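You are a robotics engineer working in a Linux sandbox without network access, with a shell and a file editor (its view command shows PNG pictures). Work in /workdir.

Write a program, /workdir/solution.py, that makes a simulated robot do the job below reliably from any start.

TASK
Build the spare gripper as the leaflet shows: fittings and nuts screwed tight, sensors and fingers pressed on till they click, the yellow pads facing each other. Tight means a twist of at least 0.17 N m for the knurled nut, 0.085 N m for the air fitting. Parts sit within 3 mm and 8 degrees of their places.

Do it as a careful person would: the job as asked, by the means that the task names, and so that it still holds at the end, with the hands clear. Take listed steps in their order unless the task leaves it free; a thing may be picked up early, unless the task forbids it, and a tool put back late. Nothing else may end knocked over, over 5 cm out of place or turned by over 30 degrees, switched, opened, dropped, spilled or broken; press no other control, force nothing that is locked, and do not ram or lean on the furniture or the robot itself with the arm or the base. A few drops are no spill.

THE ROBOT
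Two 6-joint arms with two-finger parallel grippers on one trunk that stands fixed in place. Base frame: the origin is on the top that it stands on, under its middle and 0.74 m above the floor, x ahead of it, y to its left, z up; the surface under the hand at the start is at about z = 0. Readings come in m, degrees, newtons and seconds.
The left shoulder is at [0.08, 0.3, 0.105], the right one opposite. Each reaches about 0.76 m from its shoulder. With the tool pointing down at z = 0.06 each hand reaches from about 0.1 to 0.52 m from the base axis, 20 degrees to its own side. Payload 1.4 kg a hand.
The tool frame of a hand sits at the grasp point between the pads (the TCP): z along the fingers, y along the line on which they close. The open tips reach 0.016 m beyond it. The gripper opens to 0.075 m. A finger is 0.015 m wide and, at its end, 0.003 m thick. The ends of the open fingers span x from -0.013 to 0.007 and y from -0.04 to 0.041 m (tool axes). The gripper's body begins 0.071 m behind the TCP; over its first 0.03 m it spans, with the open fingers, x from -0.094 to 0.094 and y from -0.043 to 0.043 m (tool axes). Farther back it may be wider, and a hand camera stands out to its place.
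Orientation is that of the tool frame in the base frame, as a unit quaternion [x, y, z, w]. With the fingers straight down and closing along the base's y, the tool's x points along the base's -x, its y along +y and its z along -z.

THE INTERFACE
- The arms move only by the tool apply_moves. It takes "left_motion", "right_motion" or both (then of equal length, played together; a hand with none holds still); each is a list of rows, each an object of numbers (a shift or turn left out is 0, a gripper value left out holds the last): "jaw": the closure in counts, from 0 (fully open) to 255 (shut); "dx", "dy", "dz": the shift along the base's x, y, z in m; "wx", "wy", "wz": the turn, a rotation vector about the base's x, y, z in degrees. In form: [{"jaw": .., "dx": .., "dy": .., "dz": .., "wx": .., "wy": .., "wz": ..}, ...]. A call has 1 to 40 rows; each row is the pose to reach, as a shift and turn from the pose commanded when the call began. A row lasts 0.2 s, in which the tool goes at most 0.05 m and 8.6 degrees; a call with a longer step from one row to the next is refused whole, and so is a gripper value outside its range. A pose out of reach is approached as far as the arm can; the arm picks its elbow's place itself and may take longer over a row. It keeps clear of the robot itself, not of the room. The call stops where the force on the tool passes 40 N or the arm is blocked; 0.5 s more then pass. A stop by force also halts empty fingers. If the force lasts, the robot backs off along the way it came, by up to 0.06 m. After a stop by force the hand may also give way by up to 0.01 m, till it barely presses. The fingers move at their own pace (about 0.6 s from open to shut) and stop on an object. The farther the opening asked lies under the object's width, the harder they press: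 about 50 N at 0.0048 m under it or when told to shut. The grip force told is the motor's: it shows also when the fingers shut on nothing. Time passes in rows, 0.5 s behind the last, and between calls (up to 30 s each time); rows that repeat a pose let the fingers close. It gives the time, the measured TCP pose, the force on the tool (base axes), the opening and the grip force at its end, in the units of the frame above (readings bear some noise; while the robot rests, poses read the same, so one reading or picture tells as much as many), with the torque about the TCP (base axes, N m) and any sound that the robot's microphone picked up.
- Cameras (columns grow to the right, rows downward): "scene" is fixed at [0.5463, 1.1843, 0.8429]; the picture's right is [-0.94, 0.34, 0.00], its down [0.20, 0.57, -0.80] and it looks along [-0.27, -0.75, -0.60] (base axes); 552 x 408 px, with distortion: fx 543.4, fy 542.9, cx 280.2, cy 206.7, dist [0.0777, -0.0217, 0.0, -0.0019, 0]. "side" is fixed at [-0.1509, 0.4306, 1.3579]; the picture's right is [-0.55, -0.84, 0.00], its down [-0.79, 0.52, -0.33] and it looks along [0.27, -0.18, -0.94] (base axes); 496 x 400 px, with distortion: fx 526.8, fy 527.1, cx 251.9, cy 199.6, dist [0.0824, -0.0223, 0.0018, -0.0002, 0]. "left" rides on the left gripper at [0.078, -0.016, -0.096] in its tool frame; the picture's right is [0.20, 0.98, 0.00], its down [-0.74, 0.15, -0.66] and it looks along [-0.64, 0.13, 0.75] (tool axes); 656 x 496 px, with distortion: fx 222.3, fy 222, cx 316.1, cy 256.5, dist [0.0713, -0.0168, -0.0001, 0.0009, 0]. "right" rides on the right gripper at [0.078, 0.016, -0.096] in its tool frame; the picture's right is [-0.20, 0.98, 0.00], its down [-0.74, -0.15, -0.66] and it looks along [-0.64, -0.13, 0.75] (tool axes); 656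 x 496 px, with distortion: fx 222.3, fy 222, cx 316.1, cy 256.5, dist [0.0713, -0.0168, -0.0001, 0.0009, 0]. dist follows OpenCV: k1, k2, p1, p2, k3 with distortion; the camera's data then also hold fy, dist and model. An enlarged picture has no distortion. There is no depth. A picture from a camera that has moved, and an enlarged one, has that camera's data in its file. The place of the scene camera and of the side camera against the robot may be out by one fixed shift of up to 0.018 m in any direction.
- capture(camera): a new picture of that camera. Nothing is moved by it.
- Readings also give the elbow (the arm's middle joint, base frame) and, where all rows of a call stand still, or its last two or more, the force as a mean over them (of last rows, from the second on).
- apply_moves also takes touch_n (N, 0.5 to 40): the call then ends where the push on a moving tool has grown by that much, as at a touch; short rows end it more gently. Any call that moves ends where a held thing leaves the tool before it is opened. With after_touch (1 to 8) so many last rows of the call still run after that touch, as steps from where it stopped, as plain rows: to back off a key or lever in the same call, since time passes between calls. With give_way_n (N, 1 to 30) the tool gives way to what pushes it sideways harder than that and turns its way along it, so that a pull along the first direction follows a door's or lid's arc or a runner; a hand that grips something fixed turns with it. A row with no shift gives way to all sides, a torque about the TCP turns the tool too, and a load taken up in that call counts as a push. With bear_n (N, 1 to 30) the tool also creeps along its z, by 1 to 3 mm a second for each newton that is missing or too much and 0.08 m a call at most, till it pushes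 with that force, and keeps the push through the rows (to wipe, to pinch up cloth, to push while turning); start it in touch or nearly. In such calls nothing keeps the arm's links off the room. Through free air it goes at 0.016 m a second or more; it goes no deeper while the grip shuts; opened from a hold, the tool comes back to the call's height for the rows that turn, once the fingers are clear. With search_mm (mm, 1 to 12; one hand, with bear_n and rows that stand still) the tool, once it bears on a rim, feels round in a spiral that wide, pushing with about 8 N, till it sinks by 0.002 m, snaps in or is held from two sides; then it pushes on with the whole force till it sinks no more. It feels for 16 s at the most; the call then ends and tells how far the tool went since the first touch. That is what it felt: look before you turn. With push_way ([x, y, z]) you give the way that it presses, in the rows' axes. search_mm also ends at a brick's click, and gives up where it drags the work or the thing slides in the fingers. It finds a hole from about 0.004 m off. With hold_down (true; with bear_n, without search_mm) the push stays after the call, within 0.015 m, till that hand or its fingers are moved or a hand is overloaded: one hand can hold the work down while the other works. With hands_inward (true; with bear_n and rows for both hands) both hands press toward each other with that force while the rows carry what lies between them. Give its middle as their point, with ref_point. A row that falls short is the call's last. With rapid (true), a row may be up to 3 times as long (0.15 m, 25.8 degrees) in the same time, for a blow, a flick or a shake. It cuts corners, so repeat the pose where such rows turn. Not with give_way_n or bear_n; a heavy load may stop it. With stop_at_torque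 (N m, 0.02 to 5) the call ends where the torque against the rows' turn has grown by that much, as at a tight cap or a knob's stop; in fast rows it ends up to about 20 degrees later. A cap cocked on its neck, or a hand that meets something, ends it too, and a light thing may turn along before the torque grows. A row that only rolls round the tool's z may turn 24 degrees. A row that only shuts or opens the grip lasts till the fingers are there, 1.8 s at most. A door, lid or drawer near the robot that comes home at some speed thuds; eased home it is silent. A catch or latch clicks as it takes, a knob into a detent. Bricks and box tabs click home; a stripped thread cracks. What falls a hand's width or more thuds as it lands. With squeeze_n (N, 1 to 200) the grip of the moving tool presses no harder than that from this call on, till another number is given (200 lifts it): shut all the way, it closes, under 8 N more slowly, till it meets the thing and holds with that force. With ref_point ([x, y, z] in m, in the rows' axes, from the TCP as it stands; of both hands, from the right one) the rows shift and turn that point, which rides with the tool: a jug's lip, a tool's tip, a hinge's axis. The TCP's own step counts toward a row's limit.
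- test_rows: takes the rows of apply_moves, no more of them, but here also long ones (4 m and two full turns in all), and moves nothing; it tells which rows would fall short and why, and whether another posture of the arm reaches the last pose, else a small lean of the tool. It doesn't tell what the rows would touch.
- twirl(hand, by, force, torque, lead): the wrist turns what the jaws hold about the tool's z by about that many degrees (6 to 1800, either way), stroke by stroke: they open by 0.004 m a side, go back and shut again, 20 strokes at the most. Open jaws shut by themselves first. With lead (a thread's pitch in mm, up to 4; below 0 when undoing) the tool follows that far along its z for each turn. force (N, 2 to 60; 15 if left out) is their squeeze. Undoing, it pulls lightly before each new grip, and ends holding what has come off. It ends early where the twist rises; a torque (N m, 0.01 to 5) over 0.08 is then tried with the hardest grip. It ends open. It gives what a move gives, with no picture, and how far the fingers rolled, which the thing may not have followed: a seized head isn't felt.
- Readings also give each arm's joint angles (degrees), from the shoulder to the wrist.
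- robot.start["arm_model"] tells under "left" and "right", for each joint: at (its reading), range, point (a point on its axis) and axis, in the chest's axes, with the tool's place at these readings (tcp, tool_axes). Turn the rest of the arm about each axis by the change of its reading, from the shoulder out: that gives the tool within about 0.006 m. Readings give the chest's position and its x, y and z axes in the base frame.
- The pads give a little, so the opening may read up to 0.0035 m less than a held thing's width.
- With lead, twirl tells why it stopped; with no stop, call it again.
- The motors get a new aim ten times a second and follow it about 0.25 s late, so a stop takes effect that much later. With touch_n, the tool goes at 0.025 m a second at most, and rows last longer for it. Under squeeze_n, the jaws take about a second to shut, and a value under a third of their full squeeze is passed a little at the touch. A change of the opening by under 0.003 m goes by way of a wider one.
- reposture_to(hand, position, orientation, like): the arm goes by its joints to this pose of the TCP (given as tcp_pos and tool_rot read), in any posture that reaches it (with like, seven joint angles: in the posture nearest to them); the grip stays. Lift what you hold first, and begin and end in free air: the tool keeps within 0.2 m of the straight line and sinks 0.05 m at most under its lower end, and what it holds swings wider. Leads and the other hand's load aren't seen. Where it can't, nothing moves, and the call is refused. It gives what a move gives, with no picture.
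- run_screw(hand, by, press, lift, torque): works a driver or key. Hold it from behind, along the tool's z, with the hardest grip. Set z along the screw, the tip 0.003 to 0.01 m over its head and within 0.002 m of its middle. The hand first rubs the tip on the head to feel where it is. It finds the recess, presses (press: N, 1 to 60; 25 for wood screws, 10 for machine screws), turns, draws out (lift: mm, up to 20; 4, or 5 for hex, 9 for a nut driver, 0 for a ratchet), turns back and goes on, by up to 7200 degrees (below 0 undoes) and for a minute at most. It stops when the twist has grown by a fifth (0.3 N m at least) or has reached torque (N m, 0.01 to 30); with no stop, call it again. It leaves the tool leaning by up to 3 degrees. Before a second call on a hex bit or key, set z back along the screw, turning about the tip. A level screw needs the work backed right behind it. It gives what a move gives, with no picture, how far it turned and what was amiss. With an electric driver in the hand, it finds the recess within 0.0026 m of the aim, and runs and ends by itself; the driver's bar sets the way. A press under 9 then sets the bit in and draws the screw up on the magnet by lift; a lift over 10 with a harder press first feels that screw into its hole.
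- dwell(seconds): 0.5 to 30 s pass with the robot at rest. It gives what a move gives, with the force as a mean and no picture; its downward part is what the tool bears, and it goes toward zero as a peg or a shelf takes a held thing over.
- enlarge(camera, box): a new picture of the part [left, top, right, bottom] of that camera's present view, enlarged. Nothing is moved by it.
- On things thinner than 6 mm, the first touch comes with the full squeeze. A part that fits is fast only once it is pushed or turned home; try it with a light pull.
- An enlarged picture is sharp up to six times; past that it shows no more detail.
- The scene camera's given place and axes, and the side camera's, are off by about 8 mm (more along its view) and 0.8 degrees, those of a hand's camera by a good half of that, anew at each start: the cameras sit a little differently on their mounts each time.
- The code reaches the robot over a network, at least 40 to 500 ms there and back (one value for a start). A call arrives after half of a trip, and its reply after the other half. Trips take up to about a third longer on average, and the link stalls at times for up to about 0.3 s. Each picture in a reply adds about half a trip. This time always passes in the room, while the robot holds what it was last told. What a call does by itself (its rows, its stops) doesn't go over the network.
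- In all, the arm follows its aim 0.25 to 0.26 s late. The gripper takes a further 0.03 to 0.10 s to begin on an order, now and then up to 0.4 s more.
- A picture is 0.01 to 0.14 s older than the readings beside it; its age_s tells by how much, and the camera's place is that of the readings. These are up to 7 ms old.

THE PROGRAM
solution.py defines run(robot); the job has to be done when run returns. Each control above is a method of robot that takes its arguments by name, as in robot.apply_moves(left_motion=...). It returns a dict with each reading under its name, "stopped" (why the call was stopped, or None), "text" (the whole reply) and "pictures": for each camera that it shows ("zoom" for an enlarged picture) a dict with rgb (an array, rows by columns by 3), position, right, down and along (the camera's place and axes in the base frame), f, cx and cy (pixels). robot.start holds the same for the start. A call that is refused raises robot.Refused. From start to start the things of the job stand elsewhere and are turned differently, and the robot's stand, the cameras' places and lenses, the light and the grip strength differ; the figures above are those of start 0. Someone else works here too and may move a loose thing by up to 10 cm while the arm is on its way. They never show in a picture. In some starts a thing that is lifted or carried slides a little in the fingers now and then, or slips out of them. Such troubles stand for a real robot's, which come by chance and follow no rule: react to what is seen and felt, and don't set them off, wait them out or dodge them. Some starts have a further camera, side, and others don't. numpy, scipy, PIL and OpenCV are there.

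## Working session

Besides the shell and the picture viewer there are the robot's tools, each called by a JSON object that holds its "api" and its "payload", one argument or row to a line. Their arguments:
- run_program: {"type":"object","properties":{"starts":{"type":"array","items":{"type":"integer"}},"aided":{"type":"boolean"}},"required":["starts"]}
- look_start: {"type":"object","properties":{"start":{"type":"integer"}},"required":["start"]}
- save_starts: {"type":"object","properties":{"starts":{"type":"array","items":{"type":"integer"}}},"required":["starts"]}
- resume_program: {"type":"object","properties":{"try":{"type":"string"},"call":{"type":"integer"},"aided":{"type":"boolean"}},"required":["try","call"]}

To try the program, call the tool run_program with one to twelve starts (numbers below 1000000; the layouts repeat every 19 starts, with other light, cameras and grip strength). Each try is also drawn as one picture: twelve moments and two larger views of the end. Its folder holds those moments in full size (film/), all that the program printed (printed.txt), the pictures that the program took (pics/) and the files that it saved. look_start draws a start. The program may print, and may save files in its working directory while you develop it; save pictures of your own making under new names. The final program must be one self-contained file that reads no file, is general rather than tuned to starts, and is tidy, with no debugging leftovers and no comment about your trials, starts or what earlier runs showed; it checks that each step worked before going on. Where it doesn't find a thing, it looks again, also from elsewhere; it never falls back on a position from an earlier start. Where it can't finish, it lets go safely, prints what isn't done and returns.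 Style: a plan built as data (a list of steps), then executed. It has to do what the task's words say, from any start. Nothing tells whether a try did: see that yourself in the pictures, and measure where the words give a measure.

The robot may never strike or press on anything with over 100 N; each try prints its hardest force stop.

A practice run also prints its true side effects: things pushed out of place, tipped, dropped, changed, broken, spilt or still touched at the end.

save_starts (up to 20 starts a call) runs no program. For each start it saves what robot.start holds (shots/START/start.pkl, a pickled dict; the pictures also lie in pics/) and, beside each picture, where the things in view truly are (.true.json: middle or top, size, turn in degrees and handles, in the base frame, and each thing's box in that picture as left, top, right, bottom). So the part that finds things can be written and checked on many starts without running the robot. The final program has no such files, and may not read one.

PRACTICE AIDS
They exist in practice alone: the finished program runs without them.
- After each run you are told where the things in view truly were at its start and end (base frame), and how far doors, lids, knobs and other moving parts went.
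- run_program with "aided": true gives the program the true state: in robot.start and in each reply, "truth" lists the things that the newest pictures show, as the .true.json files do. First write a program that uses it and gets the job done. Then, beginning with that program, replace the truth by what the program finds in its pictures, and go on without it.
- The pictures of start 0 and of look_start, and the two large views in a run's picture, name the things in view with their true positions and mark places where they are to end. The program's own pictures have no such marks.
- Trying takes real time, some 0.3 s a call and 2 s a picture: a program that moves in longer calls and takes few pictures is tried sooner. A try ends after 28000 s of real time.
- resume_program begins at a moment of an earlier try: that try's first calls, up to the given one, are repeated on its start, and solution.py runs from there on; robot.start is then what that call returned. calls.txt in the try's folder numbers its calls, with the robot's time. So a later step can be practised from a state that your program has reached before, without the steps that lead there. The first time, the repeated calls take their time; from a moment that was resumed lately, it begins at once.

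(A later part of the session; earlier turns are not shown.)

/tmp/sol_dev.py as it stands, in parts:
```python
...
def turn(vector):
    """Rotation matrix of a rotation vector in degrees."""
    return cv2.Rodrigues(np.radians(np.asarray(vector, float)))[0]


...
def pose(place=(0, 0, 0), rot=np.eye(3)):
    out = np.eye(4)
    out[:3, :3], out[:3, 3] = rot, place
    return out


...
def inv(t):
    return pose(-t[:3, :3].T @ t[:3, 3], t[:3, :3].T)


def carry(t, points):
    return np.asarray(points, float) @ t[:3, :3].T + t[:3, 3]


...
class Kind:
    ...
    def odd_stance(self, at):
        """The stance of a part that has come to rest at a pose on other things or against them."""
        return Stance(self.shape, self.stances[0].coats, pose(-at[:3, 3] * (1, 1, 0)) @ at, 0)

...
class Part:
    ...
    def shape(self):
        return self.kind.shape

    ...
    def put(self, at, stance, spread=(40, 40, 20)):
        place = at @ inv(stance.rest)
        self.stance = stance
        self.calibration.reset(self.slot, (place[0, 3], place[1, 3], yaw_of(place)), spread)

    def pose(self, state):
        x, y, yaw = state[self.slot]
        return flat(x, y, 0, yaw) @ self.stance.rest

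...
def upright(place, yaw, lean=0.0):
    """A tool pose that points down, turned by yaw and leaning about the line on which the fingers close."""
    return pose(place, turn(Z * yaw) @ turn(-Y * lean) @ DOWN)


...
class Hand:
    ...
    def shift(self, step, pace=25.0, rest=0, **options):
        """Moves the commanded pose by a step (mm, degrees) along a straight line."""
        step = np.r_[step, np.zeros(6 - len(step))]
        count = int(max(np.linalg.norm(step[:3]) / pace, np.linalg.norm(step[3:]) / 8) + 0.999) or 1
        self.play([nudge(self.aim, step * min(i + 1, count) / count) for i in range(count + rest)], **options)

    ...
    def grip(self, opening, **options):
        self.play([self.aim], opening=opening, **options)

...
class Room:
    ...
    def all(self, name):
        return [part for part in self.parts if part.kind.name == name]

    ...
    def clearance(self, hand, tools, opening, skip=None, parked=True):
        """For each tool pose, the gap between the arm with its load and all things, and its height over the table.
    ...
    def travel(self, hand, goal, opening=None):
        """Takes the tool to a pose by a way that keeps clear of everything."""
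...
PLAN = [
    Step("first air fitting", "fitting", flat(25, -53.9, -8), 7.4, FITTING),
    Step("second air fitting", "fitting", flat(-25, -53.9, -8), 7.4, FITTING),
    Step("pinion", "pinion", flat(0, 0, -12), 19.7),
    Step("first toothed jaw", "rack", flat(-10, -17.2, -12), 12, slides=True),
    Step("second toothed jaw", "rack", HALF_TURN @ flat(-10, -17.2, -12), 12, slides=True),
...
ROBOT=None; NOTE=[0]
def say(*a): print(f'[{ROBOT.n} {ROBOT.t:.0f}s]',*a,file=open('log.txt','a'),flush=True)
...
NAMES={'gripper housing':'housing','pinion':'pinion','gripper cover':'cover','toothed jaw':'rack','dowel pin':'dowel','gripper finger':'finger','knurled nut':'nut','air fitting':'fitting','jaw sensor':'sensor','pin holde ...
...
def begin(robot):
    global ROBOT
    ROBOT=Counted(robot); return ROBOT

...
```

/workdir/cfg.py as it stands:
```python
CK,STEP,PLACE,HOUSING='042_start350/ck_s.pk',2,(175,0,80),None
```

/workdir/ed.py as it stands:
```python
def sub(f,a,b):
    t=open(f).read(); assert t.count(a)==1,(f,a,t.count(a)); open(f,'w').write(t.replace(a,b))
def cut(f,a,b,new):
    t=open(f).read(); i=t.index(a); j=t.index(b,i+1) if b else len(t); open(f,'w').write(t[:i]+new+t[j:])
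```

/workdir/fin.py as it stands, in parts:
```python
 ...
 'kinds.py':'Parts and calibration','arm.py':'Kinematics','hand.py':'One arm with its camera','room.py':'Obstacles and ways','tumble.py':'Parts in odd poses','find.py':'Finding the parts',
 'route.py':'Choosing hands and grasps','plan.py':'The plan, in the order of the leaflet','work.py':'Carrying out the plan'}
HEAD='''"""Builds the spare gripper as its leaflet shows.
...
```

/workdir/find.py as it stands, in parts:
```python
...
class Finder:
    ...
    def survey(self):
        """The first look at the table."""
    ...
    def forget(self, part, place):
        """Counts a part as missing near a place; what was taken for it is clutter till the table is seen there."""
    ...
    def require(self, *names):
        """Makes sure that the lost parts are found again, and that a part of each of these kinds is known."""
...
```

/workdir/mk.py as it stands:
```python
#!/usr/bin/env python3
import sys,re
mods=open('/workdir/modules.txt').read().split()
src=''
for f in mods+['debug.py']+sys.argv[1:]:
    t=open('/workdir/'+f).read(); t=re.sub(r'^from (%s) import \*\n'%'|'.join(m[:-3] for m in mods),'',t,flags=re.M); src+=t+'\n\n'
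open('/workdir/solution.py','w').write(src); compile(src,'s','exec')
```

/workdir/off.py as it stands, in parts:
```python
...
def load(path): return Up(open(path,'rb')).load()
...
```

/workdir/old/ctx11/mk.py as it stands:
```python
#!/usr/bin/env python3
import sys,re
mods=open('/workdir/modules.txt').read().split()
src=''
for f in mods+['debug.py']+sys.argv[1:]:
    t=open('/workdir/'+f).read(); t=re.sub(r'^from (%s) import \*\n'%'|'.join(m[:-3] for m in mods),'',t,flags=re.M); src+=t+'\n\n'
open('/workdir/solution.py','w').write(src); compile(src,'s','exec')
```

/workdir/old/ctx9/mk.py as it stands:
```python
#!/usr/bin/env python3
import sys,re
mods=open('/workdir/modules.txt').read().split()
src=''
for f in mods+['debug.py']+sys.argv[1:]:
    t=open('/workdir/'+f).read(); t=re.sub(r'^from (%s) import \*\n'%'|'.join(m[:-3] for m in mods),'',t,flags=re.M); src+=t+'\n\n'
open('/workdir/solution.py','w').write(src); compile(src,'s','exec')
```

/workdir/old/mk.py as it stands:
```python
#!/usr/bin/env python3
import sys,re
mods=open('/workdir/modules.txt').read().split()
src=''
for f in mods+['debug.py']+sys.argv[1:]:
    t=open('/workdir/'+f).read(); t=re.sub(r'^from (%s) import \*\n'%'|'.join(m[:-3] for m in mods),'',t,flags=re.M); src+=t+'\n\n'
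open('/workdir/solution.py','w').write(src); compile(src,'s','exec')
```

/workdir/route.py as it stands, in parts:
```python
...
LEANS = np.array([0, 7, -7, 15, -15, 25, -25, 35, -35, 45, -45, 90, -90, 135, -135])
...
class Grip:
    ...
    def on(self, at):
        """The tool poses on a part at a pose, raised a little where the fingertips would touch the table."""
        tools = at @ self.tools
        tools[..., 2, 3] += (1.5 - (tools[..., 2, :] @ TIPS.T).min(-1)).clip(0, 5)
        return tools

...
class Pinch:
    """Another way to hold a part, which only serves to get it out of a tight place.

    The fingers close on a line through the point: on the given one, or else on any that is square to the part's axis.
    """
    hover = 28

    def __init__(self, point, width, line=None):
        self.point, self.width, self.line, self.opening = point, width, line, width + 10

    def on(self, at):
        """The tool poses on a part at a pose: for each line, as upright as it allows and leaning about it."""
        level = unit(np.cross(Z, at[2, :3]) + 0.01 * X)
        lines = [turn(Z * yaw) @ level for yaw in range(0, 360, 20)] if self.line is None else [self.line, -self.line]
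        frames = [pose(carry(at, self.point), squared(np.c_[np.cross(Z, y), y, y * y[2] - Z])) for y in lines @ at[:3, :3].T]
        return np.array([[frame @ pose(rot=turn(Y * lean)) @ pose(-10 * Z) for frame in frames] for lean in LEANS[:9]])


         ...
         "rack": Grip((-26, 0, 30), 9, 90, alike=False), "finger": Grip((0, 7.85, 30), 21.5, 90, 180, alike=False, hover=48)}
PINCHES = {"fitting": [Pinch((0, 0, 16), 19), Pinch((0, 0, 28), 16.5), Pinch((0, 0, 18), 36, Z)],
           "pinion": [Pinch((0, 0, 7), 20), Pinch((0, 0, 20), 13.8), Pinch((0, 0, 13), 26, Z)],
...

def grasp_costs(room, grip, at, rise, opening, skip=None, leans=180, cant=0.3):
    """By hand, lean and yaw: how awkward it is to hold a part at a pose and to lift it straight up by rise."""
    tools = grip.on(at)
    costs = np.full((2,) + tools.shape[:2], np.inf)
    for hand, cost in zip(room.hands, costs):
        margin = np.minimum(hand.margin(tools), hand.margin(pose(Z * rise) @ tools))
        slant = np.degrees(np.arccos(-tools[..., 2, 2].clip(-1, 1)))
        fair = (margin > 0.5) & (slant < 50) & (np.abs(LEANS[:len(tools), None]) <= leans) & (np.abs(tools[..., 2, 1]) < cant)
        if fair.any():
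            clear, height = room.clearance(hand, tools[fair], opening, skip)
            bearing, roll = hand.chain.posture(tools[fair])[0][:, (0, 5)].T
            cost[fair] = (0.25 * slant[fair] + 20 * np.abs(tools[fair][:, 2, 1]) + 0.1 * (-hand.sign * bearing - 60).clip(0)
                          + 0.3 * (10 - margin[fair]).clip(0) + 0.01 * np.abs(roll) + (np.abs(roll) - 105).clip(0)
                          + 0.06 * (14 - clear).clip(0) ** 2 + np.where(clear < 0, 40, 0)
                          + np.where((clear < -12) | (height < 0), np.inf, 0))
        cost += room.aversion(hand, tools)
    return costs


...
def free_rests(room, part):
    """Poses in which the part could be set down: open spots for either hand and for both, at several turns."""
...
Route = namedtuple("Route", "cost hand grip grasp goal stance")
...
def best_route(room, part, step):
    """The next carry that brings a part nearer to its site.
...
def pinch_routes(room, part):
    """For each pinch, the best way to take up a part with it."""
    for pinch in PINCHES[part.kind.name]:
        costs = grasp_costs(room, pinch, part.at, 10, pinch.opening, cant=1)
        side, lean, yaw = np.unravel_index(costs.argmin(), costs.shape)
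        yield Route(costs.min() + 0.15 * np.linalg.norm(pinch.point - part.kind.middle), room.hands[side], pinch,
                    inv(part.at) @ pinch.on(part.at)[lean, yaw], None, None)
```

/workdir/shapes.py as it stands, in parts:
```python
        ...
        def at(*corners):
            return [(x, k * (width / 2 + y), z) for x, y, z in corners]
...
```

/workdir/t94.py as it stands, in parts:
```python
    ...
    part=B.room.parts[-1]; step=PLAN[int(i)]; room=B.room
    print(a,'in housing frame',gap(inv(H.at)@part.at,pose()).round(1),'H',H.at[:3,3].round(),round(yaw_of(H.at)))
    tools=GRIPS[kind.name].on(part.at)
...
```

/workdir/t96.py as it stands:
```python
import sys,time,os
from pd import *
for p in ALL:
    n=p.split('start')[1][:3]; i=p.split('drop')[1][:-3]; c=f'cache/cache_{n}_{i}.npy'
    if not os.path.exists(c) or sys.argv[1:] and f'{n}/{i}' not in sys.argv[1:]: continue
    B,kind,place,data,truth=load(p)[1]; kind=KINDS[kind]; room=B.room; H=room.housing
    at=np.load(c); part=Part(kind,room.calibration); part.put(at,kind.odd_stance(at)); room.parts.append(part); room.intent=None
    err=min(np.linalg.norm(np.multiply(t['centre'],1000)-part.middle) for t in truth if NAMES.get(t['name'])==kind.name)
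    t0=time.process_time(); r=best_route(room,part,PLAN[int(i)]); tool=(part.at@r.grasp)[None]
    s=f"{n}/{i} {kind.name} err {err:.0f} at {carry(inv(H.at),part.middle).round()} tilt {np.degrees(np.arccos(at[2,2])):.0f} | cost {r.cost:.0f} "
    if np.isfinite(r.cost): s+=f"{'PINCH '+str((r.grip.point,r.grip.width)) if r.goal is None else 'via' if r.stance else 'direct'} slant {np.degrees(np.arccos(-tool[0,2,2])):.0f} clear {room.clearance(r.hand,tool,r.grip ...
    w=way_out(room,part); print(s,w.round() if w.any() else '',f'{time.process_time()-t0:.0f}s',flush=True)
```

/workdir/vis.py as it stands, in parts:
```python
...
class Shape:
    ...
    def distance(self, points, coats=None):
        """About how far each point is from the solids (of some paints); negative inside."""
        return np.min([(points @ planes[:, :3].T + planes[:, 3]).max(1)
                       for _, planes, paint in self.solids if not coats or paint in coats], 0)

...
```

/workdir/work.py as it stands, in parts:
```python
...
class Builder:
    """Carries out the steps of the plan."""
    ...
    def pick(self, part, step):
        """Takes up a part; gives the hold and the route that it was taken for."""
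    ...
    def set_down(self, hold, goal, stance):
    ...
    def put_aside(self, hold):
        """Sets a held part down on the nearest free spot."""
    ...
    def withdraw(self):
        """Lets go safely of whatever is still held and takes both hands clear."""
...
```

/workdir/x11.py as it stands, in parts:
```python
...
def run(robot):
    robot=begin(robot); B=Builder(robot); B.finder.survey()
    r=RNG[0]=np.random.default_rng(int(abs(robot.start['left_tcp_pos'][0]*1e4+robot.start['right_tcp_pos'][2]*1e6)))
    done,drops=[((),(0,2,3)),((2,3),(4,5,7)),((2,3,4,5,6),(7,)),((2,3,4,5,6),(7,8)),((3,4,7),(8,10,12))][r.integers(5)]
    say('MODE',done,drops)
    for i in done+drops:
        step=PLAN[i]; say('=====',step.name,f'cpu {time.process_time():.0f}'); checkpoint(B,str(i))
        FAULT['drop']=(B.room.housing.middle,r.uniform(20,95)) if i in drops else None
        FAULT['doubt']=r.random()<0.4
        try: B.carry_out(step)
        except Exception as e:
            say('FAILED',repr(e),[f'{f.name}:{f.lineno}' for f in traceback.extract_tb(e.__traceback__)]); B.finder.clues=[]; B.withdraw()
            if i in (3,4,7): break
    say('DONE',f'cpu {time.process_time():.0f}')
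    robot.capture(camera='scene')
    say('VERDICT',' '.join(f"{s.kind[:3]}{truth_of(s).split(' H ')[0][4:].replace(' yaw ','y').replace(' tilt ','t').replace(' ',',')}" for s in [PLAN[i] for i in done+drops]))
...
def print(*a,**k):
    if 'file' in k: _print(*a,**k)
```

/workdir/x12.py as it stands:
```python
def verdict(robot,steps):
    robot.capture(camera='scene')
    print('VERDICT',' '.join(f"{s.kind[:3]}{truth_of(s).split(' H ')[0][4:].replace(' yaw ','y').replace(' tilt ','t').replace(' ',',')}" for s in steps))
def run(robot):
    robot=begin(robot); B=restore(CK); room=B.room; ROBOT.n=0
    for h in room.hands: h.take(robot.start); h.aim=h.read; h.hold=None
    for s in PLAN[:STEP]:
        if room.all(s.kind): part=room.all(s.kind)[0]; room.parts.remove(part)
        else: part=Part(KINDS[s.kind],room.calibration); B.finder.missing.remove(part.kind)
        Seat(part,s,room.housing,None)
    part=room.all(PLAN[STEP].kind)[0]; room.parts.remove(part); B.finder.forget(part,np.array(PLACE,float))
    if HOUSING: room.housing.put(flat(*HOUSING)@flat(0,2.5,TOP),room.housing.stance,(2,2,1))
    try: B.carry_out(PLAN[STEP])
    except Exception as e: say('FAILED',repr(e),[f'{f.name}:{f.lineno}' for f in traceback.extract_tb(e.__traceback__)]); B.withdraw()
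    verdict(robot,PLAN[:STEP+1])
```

```bash
cd /workdir; sed -n 1,125p kinds.py; cat tumble.py
```

```text
from sight import *


class Kind:
    """A kind of part: its looks, how many there are and how it may rest.

    period is the turn after which it looks the same (0: round); bases are the heights of its frame when upright;
    falls are the turns by which it can tip over.
    """

    def __init__(self, name, count, shape, coats, period, bases=(0.0,), falls=()):
        self.name, self.count, self.shape, self.period = name, count, shape, period
        self.middle = (shape.corners().min(0) + shape.corners().max(0)) / 2
        self.reach = np.linalg.norm(shape.corners() - self.middle, axis=1).max()
        self.stances = [Stance(shape, coats.split(), pose(Z * base), period if period > 60 else 0) for base in bases]
        for fall in falls:
            tipped = pose(rot=turn(fall)) @ pose(-self.middle)
            rest = pose(-Z * carry(tipped, shape.corners())[:, 2].min()) @ tipped
            self.stances.append(Stance(shape, coats.split(), rest, 0 if rest[2, 2] < -0.9 else 360))

    def odd_stance(self, at):
        """The stance of a part that has come to rest at a pose on other things or against them."""
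        return Stance(self.shape, self.stances[0].coats, pose(-at[:3, 3] * (1, 1, 0)) @ at, 0)

    def spins(self, stance):
        """The turns about its own axis by which a part may have been mistaken from afar."""
        return {60: (0, -20, 20), 360: (0, -25, 25, 180)}.get(self.period, (0,)) if stance.upright else (0,)

    def spin(self, at, like):
        """The turn about the part's own axis that changes nothing of its looks and brings a pose nearest to another."""
        angle = yaw_of(inv(at) @ like)
        return flat(0, 0, 0, angle - (wrap(angle, self.period) if self.period else 0))


KINDS = {kind.name: kind for kind in (
    Kind("housing", 1, housing_shape(), "grey", 360, [TOP]),
    Kind("cover", 1, cover_shape(), "orange", 180, [12.0, 0.0]),
    Kind("holder", 1, holder_shape(), "grey", 180),
    Kind("sensor", 2, sensor_shape(), "yellow", 0, falls=[90 * Y]),
    Kind("fitting", 2, fitting_shape(), "blue", 60, falls=[90 * X]),
    Kind("nut", 2, nut_shape(), "brass", 0, falls=[90 * Y, 180 * Y]),
    Kind("pinion", 1, pinion_shape(), "brass", 0, falls=[90 * Y, 180 * Y]),
    Kind("finger", 2, finger_shape(), "black yellow", 360, falls=[90 * Y, -90 * Y, -90 * X]),
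    Kind("rack", 2, rack_shape(), "steel", 360, falls=[90 * X, -90 * X]),
    Kind("dowel", 2, dowel_shape(), "steel", 0, falls=[90 * Y]))}
REST = Kind("cover rest", 1, rest_shape(), "grey", 180)


class Calibration:
    """Kalman filter over both arms' errors and the places of the parts.

    For each arm: joint offsets (6), the stand's shift and lean (6), the camera's seat (6) and the tool's length.
    """
    ARM = 19

    def __init__(self):
        self.state = np.tile(np.r_[0, 0.75, 0.1, 0, 0, 0, 2, 0, -4, 0, -0.9, 0, np.zeros(6), -2.5], 2)
        arm = np.r_[0.3, 0.35, 0.25, 2.3, 1.1, 2.5, 1.2, 2, 1.3, 0.2, 0.4, 0.2, 6, 6, 6, 0.5, 0.5, 0.5, 1.3]
        self.spread = np.diag(np.tile(arm, 2) ** 2)

    def add(self, count):
        """Room for so many more numbers; gives their indices."""
        self.state, self.spread = np.pad(self.state, (0, count)), np.pad(self.spread, (0, count))
        return np.arange(len(self.state) - count, len(self.state))

    def reset(self, indices, values, spread):
        self.state[indices] = values
        self.spread[indices, :] = self.spread[:, indices] = 0
        self.loosen(indices, spread)

    def loosen(self, indices, spread):
        self.spread[indices, indices] += np.asarray(spread, float) ** 2

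    def update(self, misfit, noise, indices, gate=np.inf):
        """Takes in a measurement unless it is too surprising; misfit(state) is how far a state is from explaining it."""
        state, nudges = self.state, 0.01 * np.eye(len(self.state))[indices]
        slopes = np.zeros((len(noise), len(state)))
        for _ in range(2):
            base = misfit(state)
            slopes[:, indices] = np.array([misfit(state + step) - base for step in nudges]).T / 0.01
            news = base + slopes @ (self.state - state)
            total = slopes @ self.spread @ slopes.T + noise
            gain = self.spread @ slopes.T @ np.linalg.inv(total)
            state = self.state - gain @ news
        if news @ np.linalg.solve(total, news) > gate:
            return False
        self.state, self.spread = state, self.spread - gain @ total @ gain.T
        return True


class Part:
    """One part. While it rests on the table, its place and turn are in the calibration."""

    def __init__(self, kind, calibration, worth=1.0):
        self.kind, self.calibration, self.worth = kind, calibration, worth
        self.slot, self.stance = calibration.add(3), None

    @property
    def shape(self):
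        return self.kind.shape

    @property
    def odd(self):
        return self.stance not in self.kind.stances

    def put(self, at, stance, spread=(40, 40, 20)):
        place = at @ inv(stance.rest)
        self.stance = stance
        self.calibration.reset(self.slot, (place[0, 3], place[1, 3], yaw_of(place)), spread)

    def pose(self, state):
        x, y, yaw = state[self.slot]
        return flat(x, y, 0, yaw) @ self.stance.rest

    @property
    def at(self):
        return self.pose(self.calibration.state)

    @property
    def middle(self):
        return carry(self.at, self.kind.middle)

    def learn(self, sighting, gate=30):
        """Takes a sighting of this part into the calibration; tells whether it fitted in."""
        view = sighting.view.hand.place(sighting.view)
from room import *

ALIKE = {"black": ("black", "slate", "yellow"), "steel": ("grey", "slate", "steel", "chrome")}  # paints taken for one another
LEDGES = (0, 12, 26, TOP, TOP + 8)  # the heights of the level faces on which a part can land


def shaken(poses, random, shift, angle):
    """Poses shifted and turned at random about their origins, each by about so much."""
    poses, noise = poses.copy(), random.normal(size=(2, len(poses), 3))
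    poses[:, :3, 3] += noise[0] * shift[:, None]
    poses[:, :3, :3] = Rotation.from_rotvec(noise[1] * angle[:, None], degrees=True).as_matrix() @ poses[:, :3, :3]
    return poses


class Tumble:
    """The search for a part that lies anyhow, on other things or against them: random poses of its middle are bred."""
    CELL = 3

    def __init__(self, kind, views, room, area, random):
        self.kind, self.views, self.area, self.random = kind, views, np.array(area), random
        shape, coats = kind.shape, kind.stances[0].coats
        cloud = random.uniform(shape.corners().min(0), shape.corners().max(0), (4000, 3))
        self.body = np.float32(cloud[shape.distance(cloud, coats) < -0.3][:24] - kind.middle)
        self.ways = Rotation.random(150, random_state=0).apply(Z)
        self.edges = np.float32([self.edges_from(kind.middle + 250 * way) for way in self.ways])
        self.maps = [self.signs(view, coats, room.parts) for view in views]
        x0, x1, y0, y1 = self.area + (-60, 60, -60, 60)
        grid = np.moveaxis(np.mgrid[x0:x1:self.CELL, y0:y1:self.CELL, -6:120:self.CELL], 0, -1)
        self.corner = grid[0, 0, 0]
        self.space = np.where(room.clutter.distance(grid) > 15, np.minimum(room.distance(grid), grid[..., 2]), -5)

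    def edges_from(self, eye):
        """Short pieces of the edges that show from a place."""
        points, tangents = self.kind.shape.outline(eye)
        shown = np.flatnonzero(~self.kind.shape.hides(eye, points))
        shown = shown[np.linspace(0, len(shown) - 1, 40).astype(int)]
        return np.array([points[shown], points[shown] + tangents[shown]]) - self.kind.middle

    @staticmethod
    def signs(view, coats, parts):
        """For each pixel: the paint and the grain of the edges, both as far as no known part explains them, and its weight."""
        alike, lines = np.zeros((2, *view.rgb.shape[:2]), np.uint8)
        values = {coat: int(coat in ALIKE.get(coats[0], coats)) for coat in (*COATS, "steel", "chrome")}
        for part in parts:
            silhouette(view, part.shape, part.at, alike, values)
            lines[tuple(Edges(view, part.shape, part.at, 2).pixels.round().astype(int).T[::-1])] = 1
        paint = sum(map(view.paints.share, coats)) * (1 - 0.6 * grown(alike, 2))
        maps = np.dstack([paint, grain(view.tones(), 1.0) * ~grown(lines, 2)[..., None], np.ones(paint.shape)])
        return np.float32(maps * view.paints.free[..., None])

    def gaps(self, points):
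        """How far points are from the table and the known things; negative inside."""
        cells = np.clip(((points - self.corner) / self.CELL).round().astype(int), 0, np.subtract(self.space.shape, 1))
        return self.space[tuple(np.moveaxis(cells, -1, 0))]

    def scores(self, poses, blur):
        totals = np.zeros((4, len(poses)))
        for view, maps in zip(self.views, self.maps):
            maps, seen = cv2.GaussianBlur(maps, (0, 0), blur), np.float32(inv(view.pose) @ poses)
            edges = self.edges[((seen[:, None, :3, 3] @ seen[:, :3, :3])[:, 0] @ self.ways.T).argmin(1)]
            body, start, end = (local[..., :2] / local[..., 2:].clip(30) * np.float32(view.focal) + np.float32(view.centre)
                                for local in (moved(seen, points) for points in (self.body, edges[:, 0], edges[:, 1])))
            inside, rim = (sample(maps, pixels, cv2.BORDER_CONSTANT) for pixels in (body, start))
            u, v = np.moveaxis(end - start, -1, 0)
            along = (rim[..., 1] * (v * v - u * u) - rim[..., 2] * 2 * u * v) / (u * u + v * v + 0.05)
            totals += [inside[..., 0].mean(1), inside[..., 3].mean(1), along.mean(1), rim[..., 3].mean(1)]
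        sunk = (self.gaps(moved(poses, self.body)) < -1.5).mean(1)
        aloft = self.gaps(moved(poses, self.edges[:3, 0, ::2].reshape(-1, 3))).min(1) - 4
        astray = np.abs(poses[:, :2, 3] - poses[:, :2, 3].clip(self.area[::2], self.area[1::2])).max(1)
        return totals[0] / (totals[1] + 0.7) + 2 * totals[2] / (totals[3] + 0.7) - sunk - 0.03 * (aloft.clip(0) + astray)

    def throws(self):
        """Random poses on the table and on the things in the area: in one of the part's stances, or leaning."""
        random = self.random
        feet = np.c_[random.uniform(self.area[::2], self.area[1::2], (200000, 2)), random.choice(LEDGES, 200000)]
        feet = feet[(np.abs(self.gaps(feet)) < 2) & (random.random(len(feet)) < np.where(feet[:, 2], 1, 0.2))][:30000]
        rests = np.array([stance.rest @ pose(self.kind.middle) for stance in self.kind.stances])
        poses, leaning = rests[random.integers(len(rests), size=len(feet))], random.random(len(feet)) < 0.5
        poses[:, :3, :3] = Rotation.from_rotvec(np.outer(random.uniform(0, 7, len(feet)), Z)).as_matrix() @ poses[:, :3, :3]
        poses[:, :3, 3] = feet + np.outer(poses[:, 2, 3] + 8 * leaning, Z)
        return shaken(poses, random, 8 * leaning, 25 * leaning)

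    def best(self):
        """The likeliest poses of the part at different places, each with its score, the best first."""
        poses = [self.throws() for _ in range(12)]
        scores, poses = np.concatenate([self.scores(some, 2.0) for some in poses]), np.concatenate(poses)
        for size, count, blur in np.geomspace((1, 1500, 2.5), (0.06, 30, 1), 22):
            order = np.argsort(-scores)
            places = np.c_[poses[order, :3, 3] / 4, poses[order, 2, :3] * 3].round()
            parents = poses[order[np.sort(np.unique(places, axis=0, return_index=True)[1])[:int(count)]]]
            shares = size * self.random.random((len(parents), 12000 // len(parents)))
            shares[:, 0] = 0
            brood = shaken(np.repeat(parents, shares.shape[1], 0), self.random, 6 * shares.ravel(),
                           300 / self.kind.reach ** 0.8 * shares.ravel())
            scores = self.scores(brood, blur).reshape(shares.shape)
            poses, scores = brood.reshape(*shares.shape, 4, 4)[range(len(parents)), scores.argmax(1)], scores.max(1)
        return [(scores[i], poses[i] @ pose(-self.kind.middle)) for i in np.argsort(-scores)]
```

```bash
cd /workdir; cat off.py pd.py; python - <<'E'
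import pickle
d=pickle.load(open('/workdir/runs/045_start350/n0044_see.pkl','rb')); print(type(d), d.keys() if hasattr(d,'keys') else len(d))
E
sed -n 1,50p debug.py
```

```text
# offline: exec the built solution in this namespace
import os; os.environ['OMP_NUM_THREADS']='1'
exec(compile(open('/workdir/solution.py').read(),'solution.py','exec'),globals())
import glob
class _R: n=0; t=0; truth=None; truths=[[]]
ROBOT=_R(); QUIET=[True]
def say(*a):
    if not QUIET[0]: print(*a)
def note(*a,**k): pass
class Pk2(Pk):
    def persistent_id(s,o):
        if type(o).__name__=='Replay': return ('robot',)
        if isinstance(o,type) and globals().get(o.__name__) is o and o.__module__=='off': return ('cls',o.__name__)
        return super().persistent_id(o)
def load(path): return Up(open(path,'rb')).load()
def unpack(r): return {**r,'pictures':{k:{**p,'rgb':cv2.imdecode(p['png'],1)} for k,p in r['pictures'].items()}}
class Replay:
    def __init__(s,i):
        d=pickle.load(open(sorted(glob.glob(f'/workdir/runs/*_start{i}/survey.pkl'))[-1],'rb')); s.start=unpack(d['start']); s.log=d['log']; s.i=0
    def __getattr__(s,name):
        def call(**kw):
            n,k,r=s.log[s.i]; s.i+=1; assert n==name,(n,name); return unpack(r)
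        return call
def surveyed(i):
    R=Replay(i); B=Builder(R); views=[]
    for h in B.room.hands:
        for j in range(7):
            while R.log[R.i][0]=='apply_moves' and (j or R.log[R.i+1][0]=='apply_moves' and R.log[R.i+2][0]=='apply_moves'): h.take(R.apply_moves())
            if j==0:
                if R.log[R.i+1][0]=='apply_moves': h.take(R.apply_moves())
                h.aim=h.read; h.find_camera()
            views.append(h.look())
        h.table=table_colour(views[-7:]); h.reply=None
    B.finder.calibrate(views); B.finder.take_stock(views,TABLE); return B
# perched dataset
from off import *
import off
def sample_(path):
    B,kind,place,data,truth=load(path)[1]; views=[]
    for d in data:
        v=View.__new__(View); v.rgb=cv2.imdecode(d['png'],1); v.pose,v.focal,v.centre,v.dist,v._tones=d['pose'],d['focal'],d['centre'],d['dist'],{}
        v.hand=[h for h in B.room.hands if h.side==d['side']][0]; v.width=d['width']; v.corrector=(lambda t:lambda s:t)(d['tool']); v.hand.place(v); views.append(v)
    H=B.room.housing.middle
    T=sorted([t for t in truth if NAMES.get(t['name'])==kind],key=lambda t:np.linalg.norm(np.multiply(t['centre'],1000)[:2]-place[:2]))
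    return B,KINDS[kind],place,views,T
ALL=sorted(glob.glob('runs/038_*/ck_drop*.pk'),key=os.path.getmtime)
def tile(views,centre,size,draws=(),px=260):
    out=[]
    for v in views:
        im=v.rgb.copy()
        for shape,at,col in draws:
            e=Edges(v,shape,at,2,v.screens)
            for p in e.pixels: cv2.circle(im,tuple(int(x) for x in p),1,col,-1)
        c=v.project(centre); h=size/2*abs(v.scale(centre)); M=np.array([[-px/2/h,0,px/2+c[0]*px/2/h],[0,-px/2/h,px/2+c[1]*px/2/h]])
        out.append(cv2.warpAffine(im,M,(px,px),flags=cv2.INTER_AREA))
    while len(out)<6: out.append(np.zeros((px,px,3),np.uint8))
    return np.hstack(out)
<class 'dict'> dict_keys(['pose', 'focal', 'centre', 'dist', 'png', 'kind', 'sh', 'at', 'match', 'tool', 'width', 'side'])
import pickle, sys, time, copy, os
np.set_printoptions(precision=2,suppress=True,linewidth=200)
class Counted:
    def __init__(s,robot): s.__dict__.update(robot=robot,n=0,start=robot.start,Refused=robot.Refused,t=0,truth=robot.start.get('truth'),truths=[robot.start.get('truth') or []])
    def __getattr__(s,name):
        f=getattr(s.robot,name)
        def call(**kw):
            try: r=f(**kw)
            finally: s.n+=1
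            s.t=r.get('time_s',s.t)
            if r.get('truth'): s.truth=r['truth']; s.truths[1:]=[r['truth']]
            return r
        return call
SHAPES={k:v.shape for k,v in KINDS.items()}
ROBOT=None; NOTE=[0]
def say(*a): print(f'[{ROBOT.n} {ROBOT.t:.0f}s]',*a,file=open('log.txt','a'),flush=True)
def note(tag,view,shape=None,at=None,match=None,**kw):
    if ROBOT is None: return
    NOTE[0]+=1; name=f'n{ROBOT.n:04d}_{tag}'+(f'{NOTE[0]}' if tag=='over' else '')
    kind=[k for k,v in SHAPES.items() if v is shape]
    d=dict(pose=view.pose,focal=view.focal,centre=view.centre,dist=view.dist,png=cv2.imencode('.jpg',view.rgb,[1,93])[1],kind=kind[0] if kind else None,sh=None if kind or shape is None else shape.__dict__,at=at,match=match,tool=getattr(view,'tool',None),width=getattr(view,'width',None),side=getattr(getattr(view,'hand',None),'side',None),**kw)
    pickle.dump(d,open(name+'.pkl','wb'))
def extra(reply):
    keys=('time_s','left_','right_','chest'); return ' | '.join(l for l in reply['text'].split('\n') if not l.startswith(keys) and 'joints allow' not in l)
def state(h,tag=''):
    say(tag,'p',h.tool[:3,3],'lag',gap(h.read,h.aim)[:3].round(1),'f',h.force,'tq',h.torque,f'w {h.width:.1f} g {h.squeeze:.0f}',extra(h.reply))
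NAMES={'gripper housing':'housing','pinion':'pinion','gripper cover':'cover','toothed jaw':'rack','dowel pin':'dowel','gripper finger':'finger','knurled nut':'nut','air fitting':'fitting','jaw sensor':'sensor','pin holder':'holder'}
def true_things(truth=None):
    out={}
    for t in truth or ROBOT.truth:
        if t['name'] in NAMES:
            k=NAMES[t['name']]; at=flat(t['centre'][0]*1000,t['centre'][1]*1000,t['foot_top_z'][0]*1000,t['yaw'])
            out.setdefault(k,[]).append(at@flat(0,2.5,TOP) if k=='housing' else at)
    return out
class Pk(pickle.Pickler):
    def persistent_id(s,o):
        if isinstance(o,Counted): return ('robot',)
        if isinstance(o,type) and globals().get(o.__name__) is o and o.__module__ in ('<run_path>','__main__'): return ('cls',o.__name__)
        if isinstance(o,Kind) and (KINDS.get(o.name) is o or o is REST): return ('kind',o.name)
        if isinstance(o,Stance): return next((('stance',k.name,i) for k in KINDS.values() for i,st in enumerate(k.stances) if st is o),None)
        if isinstance(o,Shape):
            for k,v in SHAPES.items():
                if v is o: return ('shape',k)
        if type(o).__name__=='function' and '<locals>' in o.__qualname__: return ('none',)
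class Up(pickle.Unpickler):
    def persistent_load(s,p): return ROBOT if p[0]=='robot' else globals()[p[1]] if p[0]=='cls' else SHAPES[p[1]] if p[0]=='shape' else KINDS.get(p[1],REST) if p[0]=='kind' else KINDS[p[1]].stances[p[2]] if p[0]=='stance' else None
def checkpoint(obj,tag):
    Pk(open(f'ck_{tag}.pk','wb')).dump((ROBOT.n,obj)); say('CHECKPOINT',tag)
def restore(path):
    ROBOT.n,obj=Up(open('/workdir/runs/'+path,'rb')).load(); return obj
```

```bash
cd /workdir; mkdir -p old/ctx16; cp *.py old/ctx16/; cat > t98.py <<'E'
from off import *
B=load('runs/042_start350/ck_s.pk')[1]; room=B.room
d=pickle.load(open('runs/045_start350/n0041_see.pkl','rb'))
part=room.all('pinion')[0]; at=d['at']; part.put(at,part.kind.odd_stance(at)); room.intent=None
H=room.housing; print('in housing',carry(inv(H.at),part.middle),(inv(H.at)@at)[:3,2], 'dist',room.distance(carry(at,part.shape.points),part).min())
for r in pinch_routes(room,part):
    tool=(part.at@r.grasp)[None]
    print(r.grip.point,r.grip.width,getattr(r.grip,'depth',''),round(r.cost,1),r.hand.side,'slant',np.degrees(np.arccos(-tool[0,2,2])).round(),room.clearance(r.hand,tool,r.grip.opening,part)[0], 'tip',carry(inv(H.at)@tool[0],(0,0,15.5)))
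r=best_route(room,part,PLAN[2]); print(r.cost,r.grip.point,r.goal is None)
E
OMP_NUM_THREADS=1 python t98.py; sed -n 75,103p shapes.py; grep -n "def distance" -A14 vis.py
```

```text
in housing [-5.24 14.85 -1.62] [-0.96  0.22 -0.16] dist 0.7110191734047682
(0, 0, 7) 20  65.2 left slant 0.0 [-5.69] tip [ 0.52 13.47 -6.18]
(0, 0, 20) 13.8  67.4 left slant 0.0 [-6.46] tip [-11.98  16.39  -8.22]
(0, 0, 13) 26  60.8 left slant 9.0 [-1.12] tip [-4.4  14.66 -7.05]
135.82217448330107 (0, 0, 13) True
    s = Shape(2.0).block(-66, 66, -42, 42, 0, 26, "tsb")
    for x in (-48, 0, 48):
        s.ring(6.5, 26, x, -24).ring(6.5, 26, x, 24)
    return s


def rest_shape():
    return Shape().block(-65, -55, -34, 34, 0, 12).block(55, 65, -34, 34, 0, 12).block(-55, 55, -4, 4, 0, 10)


def mast_shape():
    return Shape().barrel(49, 0, 31).barrel(40, 31, 88).barrel(19, 88, 900)


@lru_cache
def claw_shape(width):
    """The robot's own two fingers at an opening, in the tool's frame."""
    s = Shape(1.0)
    for k in (1, -1):
        def at(*corners):
            return [(x, k * (width / 2 + y), z) for x, y, z in corners]
        s.line(*at((6.5, 3.0, 11.1), (6.5, 7.4, -13.5))).line(*at((6.5, 7.4, -13.5), (6.5, 20.5, -45)))
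        s.line(*at((6.5, -0.3, 11.1), (6.5, 2.7, -45))).line(*at((-6.1, -0.3, 12.75), (-43.2, 1.5, -30)))
        s.line(*at((6.7, -0.3, 12.8), (6.7, 3.0, 12.8)))
        s.solid(at((6.5, -0.3, 12.8), (6.5, 3, 12.8), (4, -0.3, 15), (-4, -0.3, 15), (-4, 3, 15),
                   (6.5, 7.4, -13.5), (6.5, 1, -13.5), (-29, 0.8, -13.5), (-29, 7.4, -13.5)))
        s.solid(at((6.5, 7.4, -13.5), (6.5, 1, -13.5), (-29, 0.8, -13.5), (-29, 7.4, -13.5),
                   (6.5, 3, -52), (6.5, 23.5, -52), (-62, 2.5, -52), (-62, 23.5, -52)))
    return s.block(-94, 7, -50, 50, -100, -64)
145:    def distance(self, points, coats=None):
146-        """About how far each point is from the solids (of some paints); negative inside."""
147-        return np.min([(points @ planes[:, :3].T + planes[:, 3]).max(1)
148-                       for _, planes, paint in self.solids if not coats or paint in coats], 0)
149-
150-    def hides(self, eye, points, grow=-0.25):
151-        """Which of the points lie behind or in a solid, each grown by so much."""
152-        hidden = np.zeros(len(points), bool)
153-        for _, planes, _ in self.solids:
154-            room = -(planes[:, :3] @ eye + planes[:, 3] - grow)
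155-            rate = (points - eye) @ planes[:, :3].T
156-            reach = room / np.where(np.abs(rate) < 1e-9, 1e-9, rate)
157-            enter = np.where(rate < 0, reach, 0).max(1)
158-            leave = np.where(rate >= 0, reach, 1).min(1)
159-            hidden |= enter < np.minimum(leave, 1)
```

```bash
cd /workdir; python - <<'E'
from ed import *
sub('route.py','''    The fingers close on a line through the point: on the given one, or else on any that is square to the part's axis.
    """
    hover = 28

    def __init__(self, point, width, line=None):
        self.point, self.width, self.line, self.opening = point, width, line, width + 10
''','''    The fingers close on a line through the point: on the given one, or else on any that is square to the part's axis.
    They stay higher than usual by shallow.
    """
    hover = 28

    def __init__(self, shallow, point, width, line=None):
        self.shallow, self.point, self.width, self.line, self.opening = shallow, point, width, line, width + 10
''')
sub('route.py','''        return np.array([[frame @ pose(rot=turn(Y * lean)) @ pose(-10 * Z) for frame in frames] for lean in LEANS[:9]])''',
'''        return np.array([[frame @ pose(rot=turn(Y * lean)) @ pose(-(10 + self.shallow) * Z) for frame in frames]
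                         for lean in LEANS[:9]])''')
cut('route.py','PINCHES = {','\n\ndef grasp_costs','''PINCH_POINTS = {"fitting": [((0, 0, 16), 19), ((0, 0, 28), 16.5), ((0, 0, 18), 36, Z)],
                "pinion": [((0, 0, 7), 20), ((0, 0, 20), 13.8), ((0, 0, 13), 26, Z)],
                "dowel": [((0, 0, z), 10) for z in (7, 14, 21)] + [((0, 0, 14), 28, Z)],
                "nut": [((0, 0, 12), 24), ((0, 0, 9), 18, Z)],
                "sensor": [((0, 0, 10), 12), ((0, 0, 28), 16), ((0, 0, 23.5), 47, Z)],
                "cover": [((x, 0, 7), 56, Y) for x in (-70, -50, -25, 0, 25, 50, 70)],
                "rack": [((x, 0, z), width, line) for x in (-8, 10, 28) for z, width, line in ((8, 14.4, Y), (5.75, 11.5, Z))],
                "finger": [((1, 7.85, 30), 21.5, Y), ((2, 7.85, 50), 21.5, Y), ((2.8, 7.85, 55), 15, X),
                           ((-1.2, 0, 10), 18, X), ((-1.2, 0, 10), 37, Y)]}
PINCHES = {name: [Pinch(shallow, *point) for point in points for shallow in ((0,) if name == "cover" else (0, 4))]
           for name, points in PINCH_POINTS.items()}
''')
sub('route.py','np.where(clear < 0, 40, 0)','np.where(clear < 0, 40 - 3 * clear, 0)')
sub('route.py','''        yield Route(costs.min() + 0.15 * np.linalg.norm(pinch.point - part.kind.middle), room.hands[side], pinch,
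                    inv(part.at) @ pinch.on(part.at)[lean, yaw], None, None)''','''        cost = costs.min() + 0.15 * np.linalg.norm(pinch.point - part.kind.middle) + 2.5 * pinch.shallow
        yield Route(cost, room.hands[side], pinch, inv(part.at) @ pinch.on(part.at)[lean, yaw], None, None)''')
E
sed -n 45,66p route.py; ./mk.py cfg.py x12.py; sed -i "s/'depth'/'shallow'/" t98.py; export OMP_NUM_THREADS=1; python t98.py; python t96.py
```

```text
        level = unit(np.cross(Z, at[2, :3]) + 0.01 * X)
        lines = [turn(Z * yaw) @ level for yaw in range(0, 360, 20)] if self.line is None else [self.line, -self.line]
        frames = [pose(carry(at, self.point), squared(np.c_[np.cross(Z, y), y, y * y[2] - Z])) for y in lines @ at[:3, :3].T]
        return np.array([[frame @ pose(rot=turn(Y * lean)) @ pose(-(10 + self.shallow) * Z) for frame in frames]
                         for lean in LEANS[:9]])


GRIPS = {"fitting": Grip((0, 0, 19), 18, flats=60), "pinion": Grip((0, 0, 20), 13.8), "dowel": Grip((0, 0, 24), 10),
         "nut": Grip((0, 0, 14), 24), "sensor": Grip((0, 0, 28), 16, hover=31), "cover": Grip((0, 0, 7), 56, 180),
         "rack": Grip((-26, 0, 30), 9, 90, alike=False), "finger": Grip((0, 7.85, 30), 21.5, 90, 180, alike=False, hover=48)}
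PINCH_POINTS = {"fitting": [((0, 0, 16), 19), ((0, 0, 28), 16.5), ((0, 0, 18), 36, Z)],
                "pinion": [((0, 0, 7), 20), ((0, 0, 20), 13.8), ((0, 0, 13), 26, Z)],
                "dowel": [((0, 0, z), 10) for z in (7, 14, 21)] + [((0, 0, 14), 28, Z)],
                "nut": [((0, 0, 12), 24), ((0, 0, 9), 18, Z)],
                "sensor": [((0, 0, 10), 12), ((0, 0, 28), 16), ((0, 0, 23.5), 47, Z)],
                "cover": [((x, 0, 7), 56, Y) for x in (-70, -50, -25, 0, 25, 50, 70)],
                "rack": [((x, 0, z), width, line) for x in (-8, 10, 28) for z, width, line in ((8, 14.4, Y), (5.75, 11.5, Z))],
                "finger": [((1, 7.85, 30), 21.5, Y), ((2, 7.85, 50), 21.5, Y), ((2.8, 7.85, 55), 15, X),
                           ((-1.2, 0, 10), 18, X), ((-1.2, 0, 10), 37, Y)]}
PINCHES = {name: [Pinch(shallow, *point) for point in points for shallow in ((0,) if name == "cover" else (0, 4))]
           for name, points in PINCH_POINTS.items()}

in housing [-5.24 14.85 -1.62] [-0.96  0.22 -0.16] dist 0.7110191734047682
(0, 0, 7) 20 0 76.0 right slant 21.0 [-2.27] tip [ 1.5  15.17 -5.83]
(0, 0, 7) 20 4 75.2 left slant 0.0 [-2.4] tip [ 0.53 13.5  -2.18]
(0, 0, 20) 13.8 0 85.6 left slant 0.0 [-5.9] tip [-11.98  16.39  -8.22]
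(0, 0, 20) 13.8 4 85.9 left slant 0.0 [-4.42] tip [-11.97  16.42  -4.22]
(0, 0, 13) 26 0 64.2 left slant 9.0 [-1.12] tip [-4.4  14.66 -7.05]
(0, 0, 13) 26 4 71.4 left slant 11.0 [-0.42] tip [-4.97 14.98 -3.09]
139.183573523641 (0, 0, 13) True
338/4 rack err 2 at [13.  8.  4.] tilt 75 | cost 101 via slant 16 clear 1.7  1s
335/0 fitting err 2 at [ 32. -34.  11.] tilt 89 | cost 88 via slant 6 clear 3.2  0s
338/5 dowel err 97 at [10. 21.  8.] tilt 93 | cost 84 PINCH ((0, 0, 7), 10) slant 0 clear 2.9  1s
335/2 pinion err 2 at [  6. -31.  14.] tilt 1 | cost 7 direct slant 1 clear 13.0  0s
338/7 cover err 1 at [33. 33. 14.] tilt 22 | cost 113 direct slant 26 clear 0.0  0s
331/4 rack err 2 at [23. 33. 18.] tilt 1 | cost 14 direct slant 1 clear 7.7  0s
335/3 rack err 3 at [-38. -19.  18.] tilt 5 | cost 14 direct slant 5 clear 11.0  0s
339/8 nut err 2 at [ 55. -20.  17.] tilt 171 | cost 114 via slant 46 clear 0.5  1s
331/5 dowel err 92 at [ 0. 37. 11.] tilt 102 | cost 92 via slant 12 clear 1.7  1s
339/10 sensor err 2 at [ 34. -39.  18.] tilt 54 | cost 27 direct slant 30 clear 8.9  1s
328/4 rack err 19 at [ 13.  14. -11.] tilt 154 | cost 167 PINCH ((-8, 0, 8), 14.4) slant 26 clear -4.5  1s
329/4 rack err 1 at [-29. -53.   7.] tilt 95 | cost 91 PINCH ((-8, 0, 5.75), 11.5) slant 5 clear 1.1  1s
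331/7 cover err 1 at [44. 21. 23.] tilt 6 | cost 85 direct slant 6 clear 17.6  0s
332/8 nut err 3 at [ 51. -16.  18.] tilt 177 | cost 86 PINCH ((0, 0, 12), 24) slant 0 clear 1.0  1s
339/12 finger err 2 at [-2. 17. 19.] tilt 86 | cost 64 via slant 41 clear 2.8  1s
328/5 dowel err 5 at [-36. -59.  15.] tilt 3 | cost 5 direct slant 3 clear 18.9  0s
329/5 dowel err 121 at [-56. -47.  13.] tilt 94 | cost 60 via slant 49 clear 3.9  1s
332/10 sensor err 2 at [  35. -101.  -30.] tilt 83 | cost 89 PINCH ((0, 0, 28), 16) slant 15 clear 1.8  1s
333/4 rack err 40 at [ 6. 19. -5.] tilt 161 | cost 99 PINCH ((28, 0, 8), 14.4) slant 16 clear 0.8  1s
339/9 nut err 2 at [ 55. -20.  17.] tilt 175 | cost 87 PINCH ((0, 0, 12), 24) slant 0 clear 0.5  1s
328/7 cover err 6 at [42. -6. 16.] tilt 13 | cost 71 direct slant 8 clear 8.9  0s
329/7 cover err 2 at [ -48. -121.  -33.] tilt 1 | cost 21 direct slant 1 clear 1.4  0s
333/7 cover err 1 at [25. 26. 16.] tilt 27 | cost 103 PINCH ((-50, 0, 7), 56) slant 27 clear 6.3  0s
339/11 sensor err 2 at [ 34. -39.  19.] tilt 56 | cost 27 direct slant 31 clear 5.7  1s
336/7 cover err 2 at [ 1. -1.  4.] tilt 0 | cost 21 direct slant 0 clear 0.8  0s
330/10 sensor err 1 at [18. -4. 33.] tilt 1 | cost 7 direct slant 1 clear 12.3  0s
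339/13 finger err 3 at [-88. -60. -27.] tilt 87 | cost 56 via slant 42 clear 5.3  1s
332/9 nut err 3 at [-27. -52.   9.] tilt 30 | cost 20 direct slant 30 clear 0.9  0s
330/12 finger err 29 at [ -1. 111. -28.] tilt 82 | cost 56 via slant 37 clear 3.8  1s
332/11 sensor err 3 at [34. 35. 25.] tilt 3 | cost 11 direct slant 3 clear 10.2  0s
330/9 nut err 3 at [-76. -56. -29.] tilt 170 | cost 106 via slant 35 clear 1.6  1s
330/11 sensor err 1 at [-6. 26. 16.] tilt 89 | cost 70 via slant 45 clear 1.7  1s
332/13 finger err 3 at [-15. -19.  29.] tilt 88 | cost 104 PINCH ((-1.2, 0, 10), 18) slant 34 clear 6.9  1s
330/13 finger err 1 at [55. 22. 43.] tilt 1 | cost 90 direct slant 25 clear 11.2  1s
```

```bash
cd /workdir; cat > x14.py <<'E'
_best=best_route; FORCE=[False]
def best_route(room,part,step):
    if FORCE[0]:
        r=min(pinch_routes(room,part),key=attrgetter('cost'))
        if np.isfinite(r.cost): return r
    return _best(room,part,step)
def where(kind):
    ROBOT.capture(camera='scene')
    return [(np.round(np.multiply(t['centre'],1000)).tolist(),t['yaw'],t['tilt']) for t in ROBOT.truth if NAMES.get(t['name'])==kind]
def run(robot):
    robot=begin(robot); B=Builder(robot); B.finder.survey(); room=B.room
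    r=np.random.default_rng(int(abs(robot.start['left_tcp_pos'][0]*1e4+robot.start['right_tcp_pos'][2]*1e6)))
    for i in r.permutation([0,2,3,5,7,8,10,12])[:4]:
        step=PLAN[i]; say('=====',step.name,f'cpu {time.process_time():.0f}')
        try:
            B.finder.require(step.kind); part=min(room.all(step.kind),key=lambda p:best_route(room,p,step).cost)
            if step.kind!='cover':
                hold,route=B.pick(part,step); hand=hold.hand
                at=min((a for a,s in free_rests(room,part)),key=lambda a:np.linalg.norm(a[:2,3]-(250,200*hand.sign)))
                tool=upright((at[0,3],at[1,3],55+step.entry*0+hold.grip.point[2]*0.6),0,40)
                room.travel(hand,tool); hand.grip(hand.width+15); hand.shift(Z*40); say('INJECT',where(step.kind))
                B.finder.forget(part,hand.tool[:3,3]); B.finder.require(step.kind); part=room.all(step.kind)[-1]
            FORCE[0]=True
            hold,route=B.pick(part,step); FORCE[0]=False
            say('PINCHED',where(step.kind)); B.put_aside(hold); say('ASIDE',part.middle,(part.kind.stances+[part.stance]).index(part.stance),where(step.kind))
            hold,route=B.pick(part,step)
            B.set_down(hold,route.goal,route.stance) if route.stance else B.put_aside(hold)
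            say('OK',part.middle,(part.kind.stances+[part.stance]).index(part.stance),where(step.kind))
        except Exception as e:
            FORCE[0]=False
            say('FAILED',repr(e),[f'{f.name}:{f.lineno}' for f in traceback.extract_tb(e.__traceback__)],where(step.kind)); B.finder.clues=[]; B.withdraw()
    say('DONE',f'cpu {time.process_time():.0f}')
E
./mk.py x14.py
```

```text
(no output)
```

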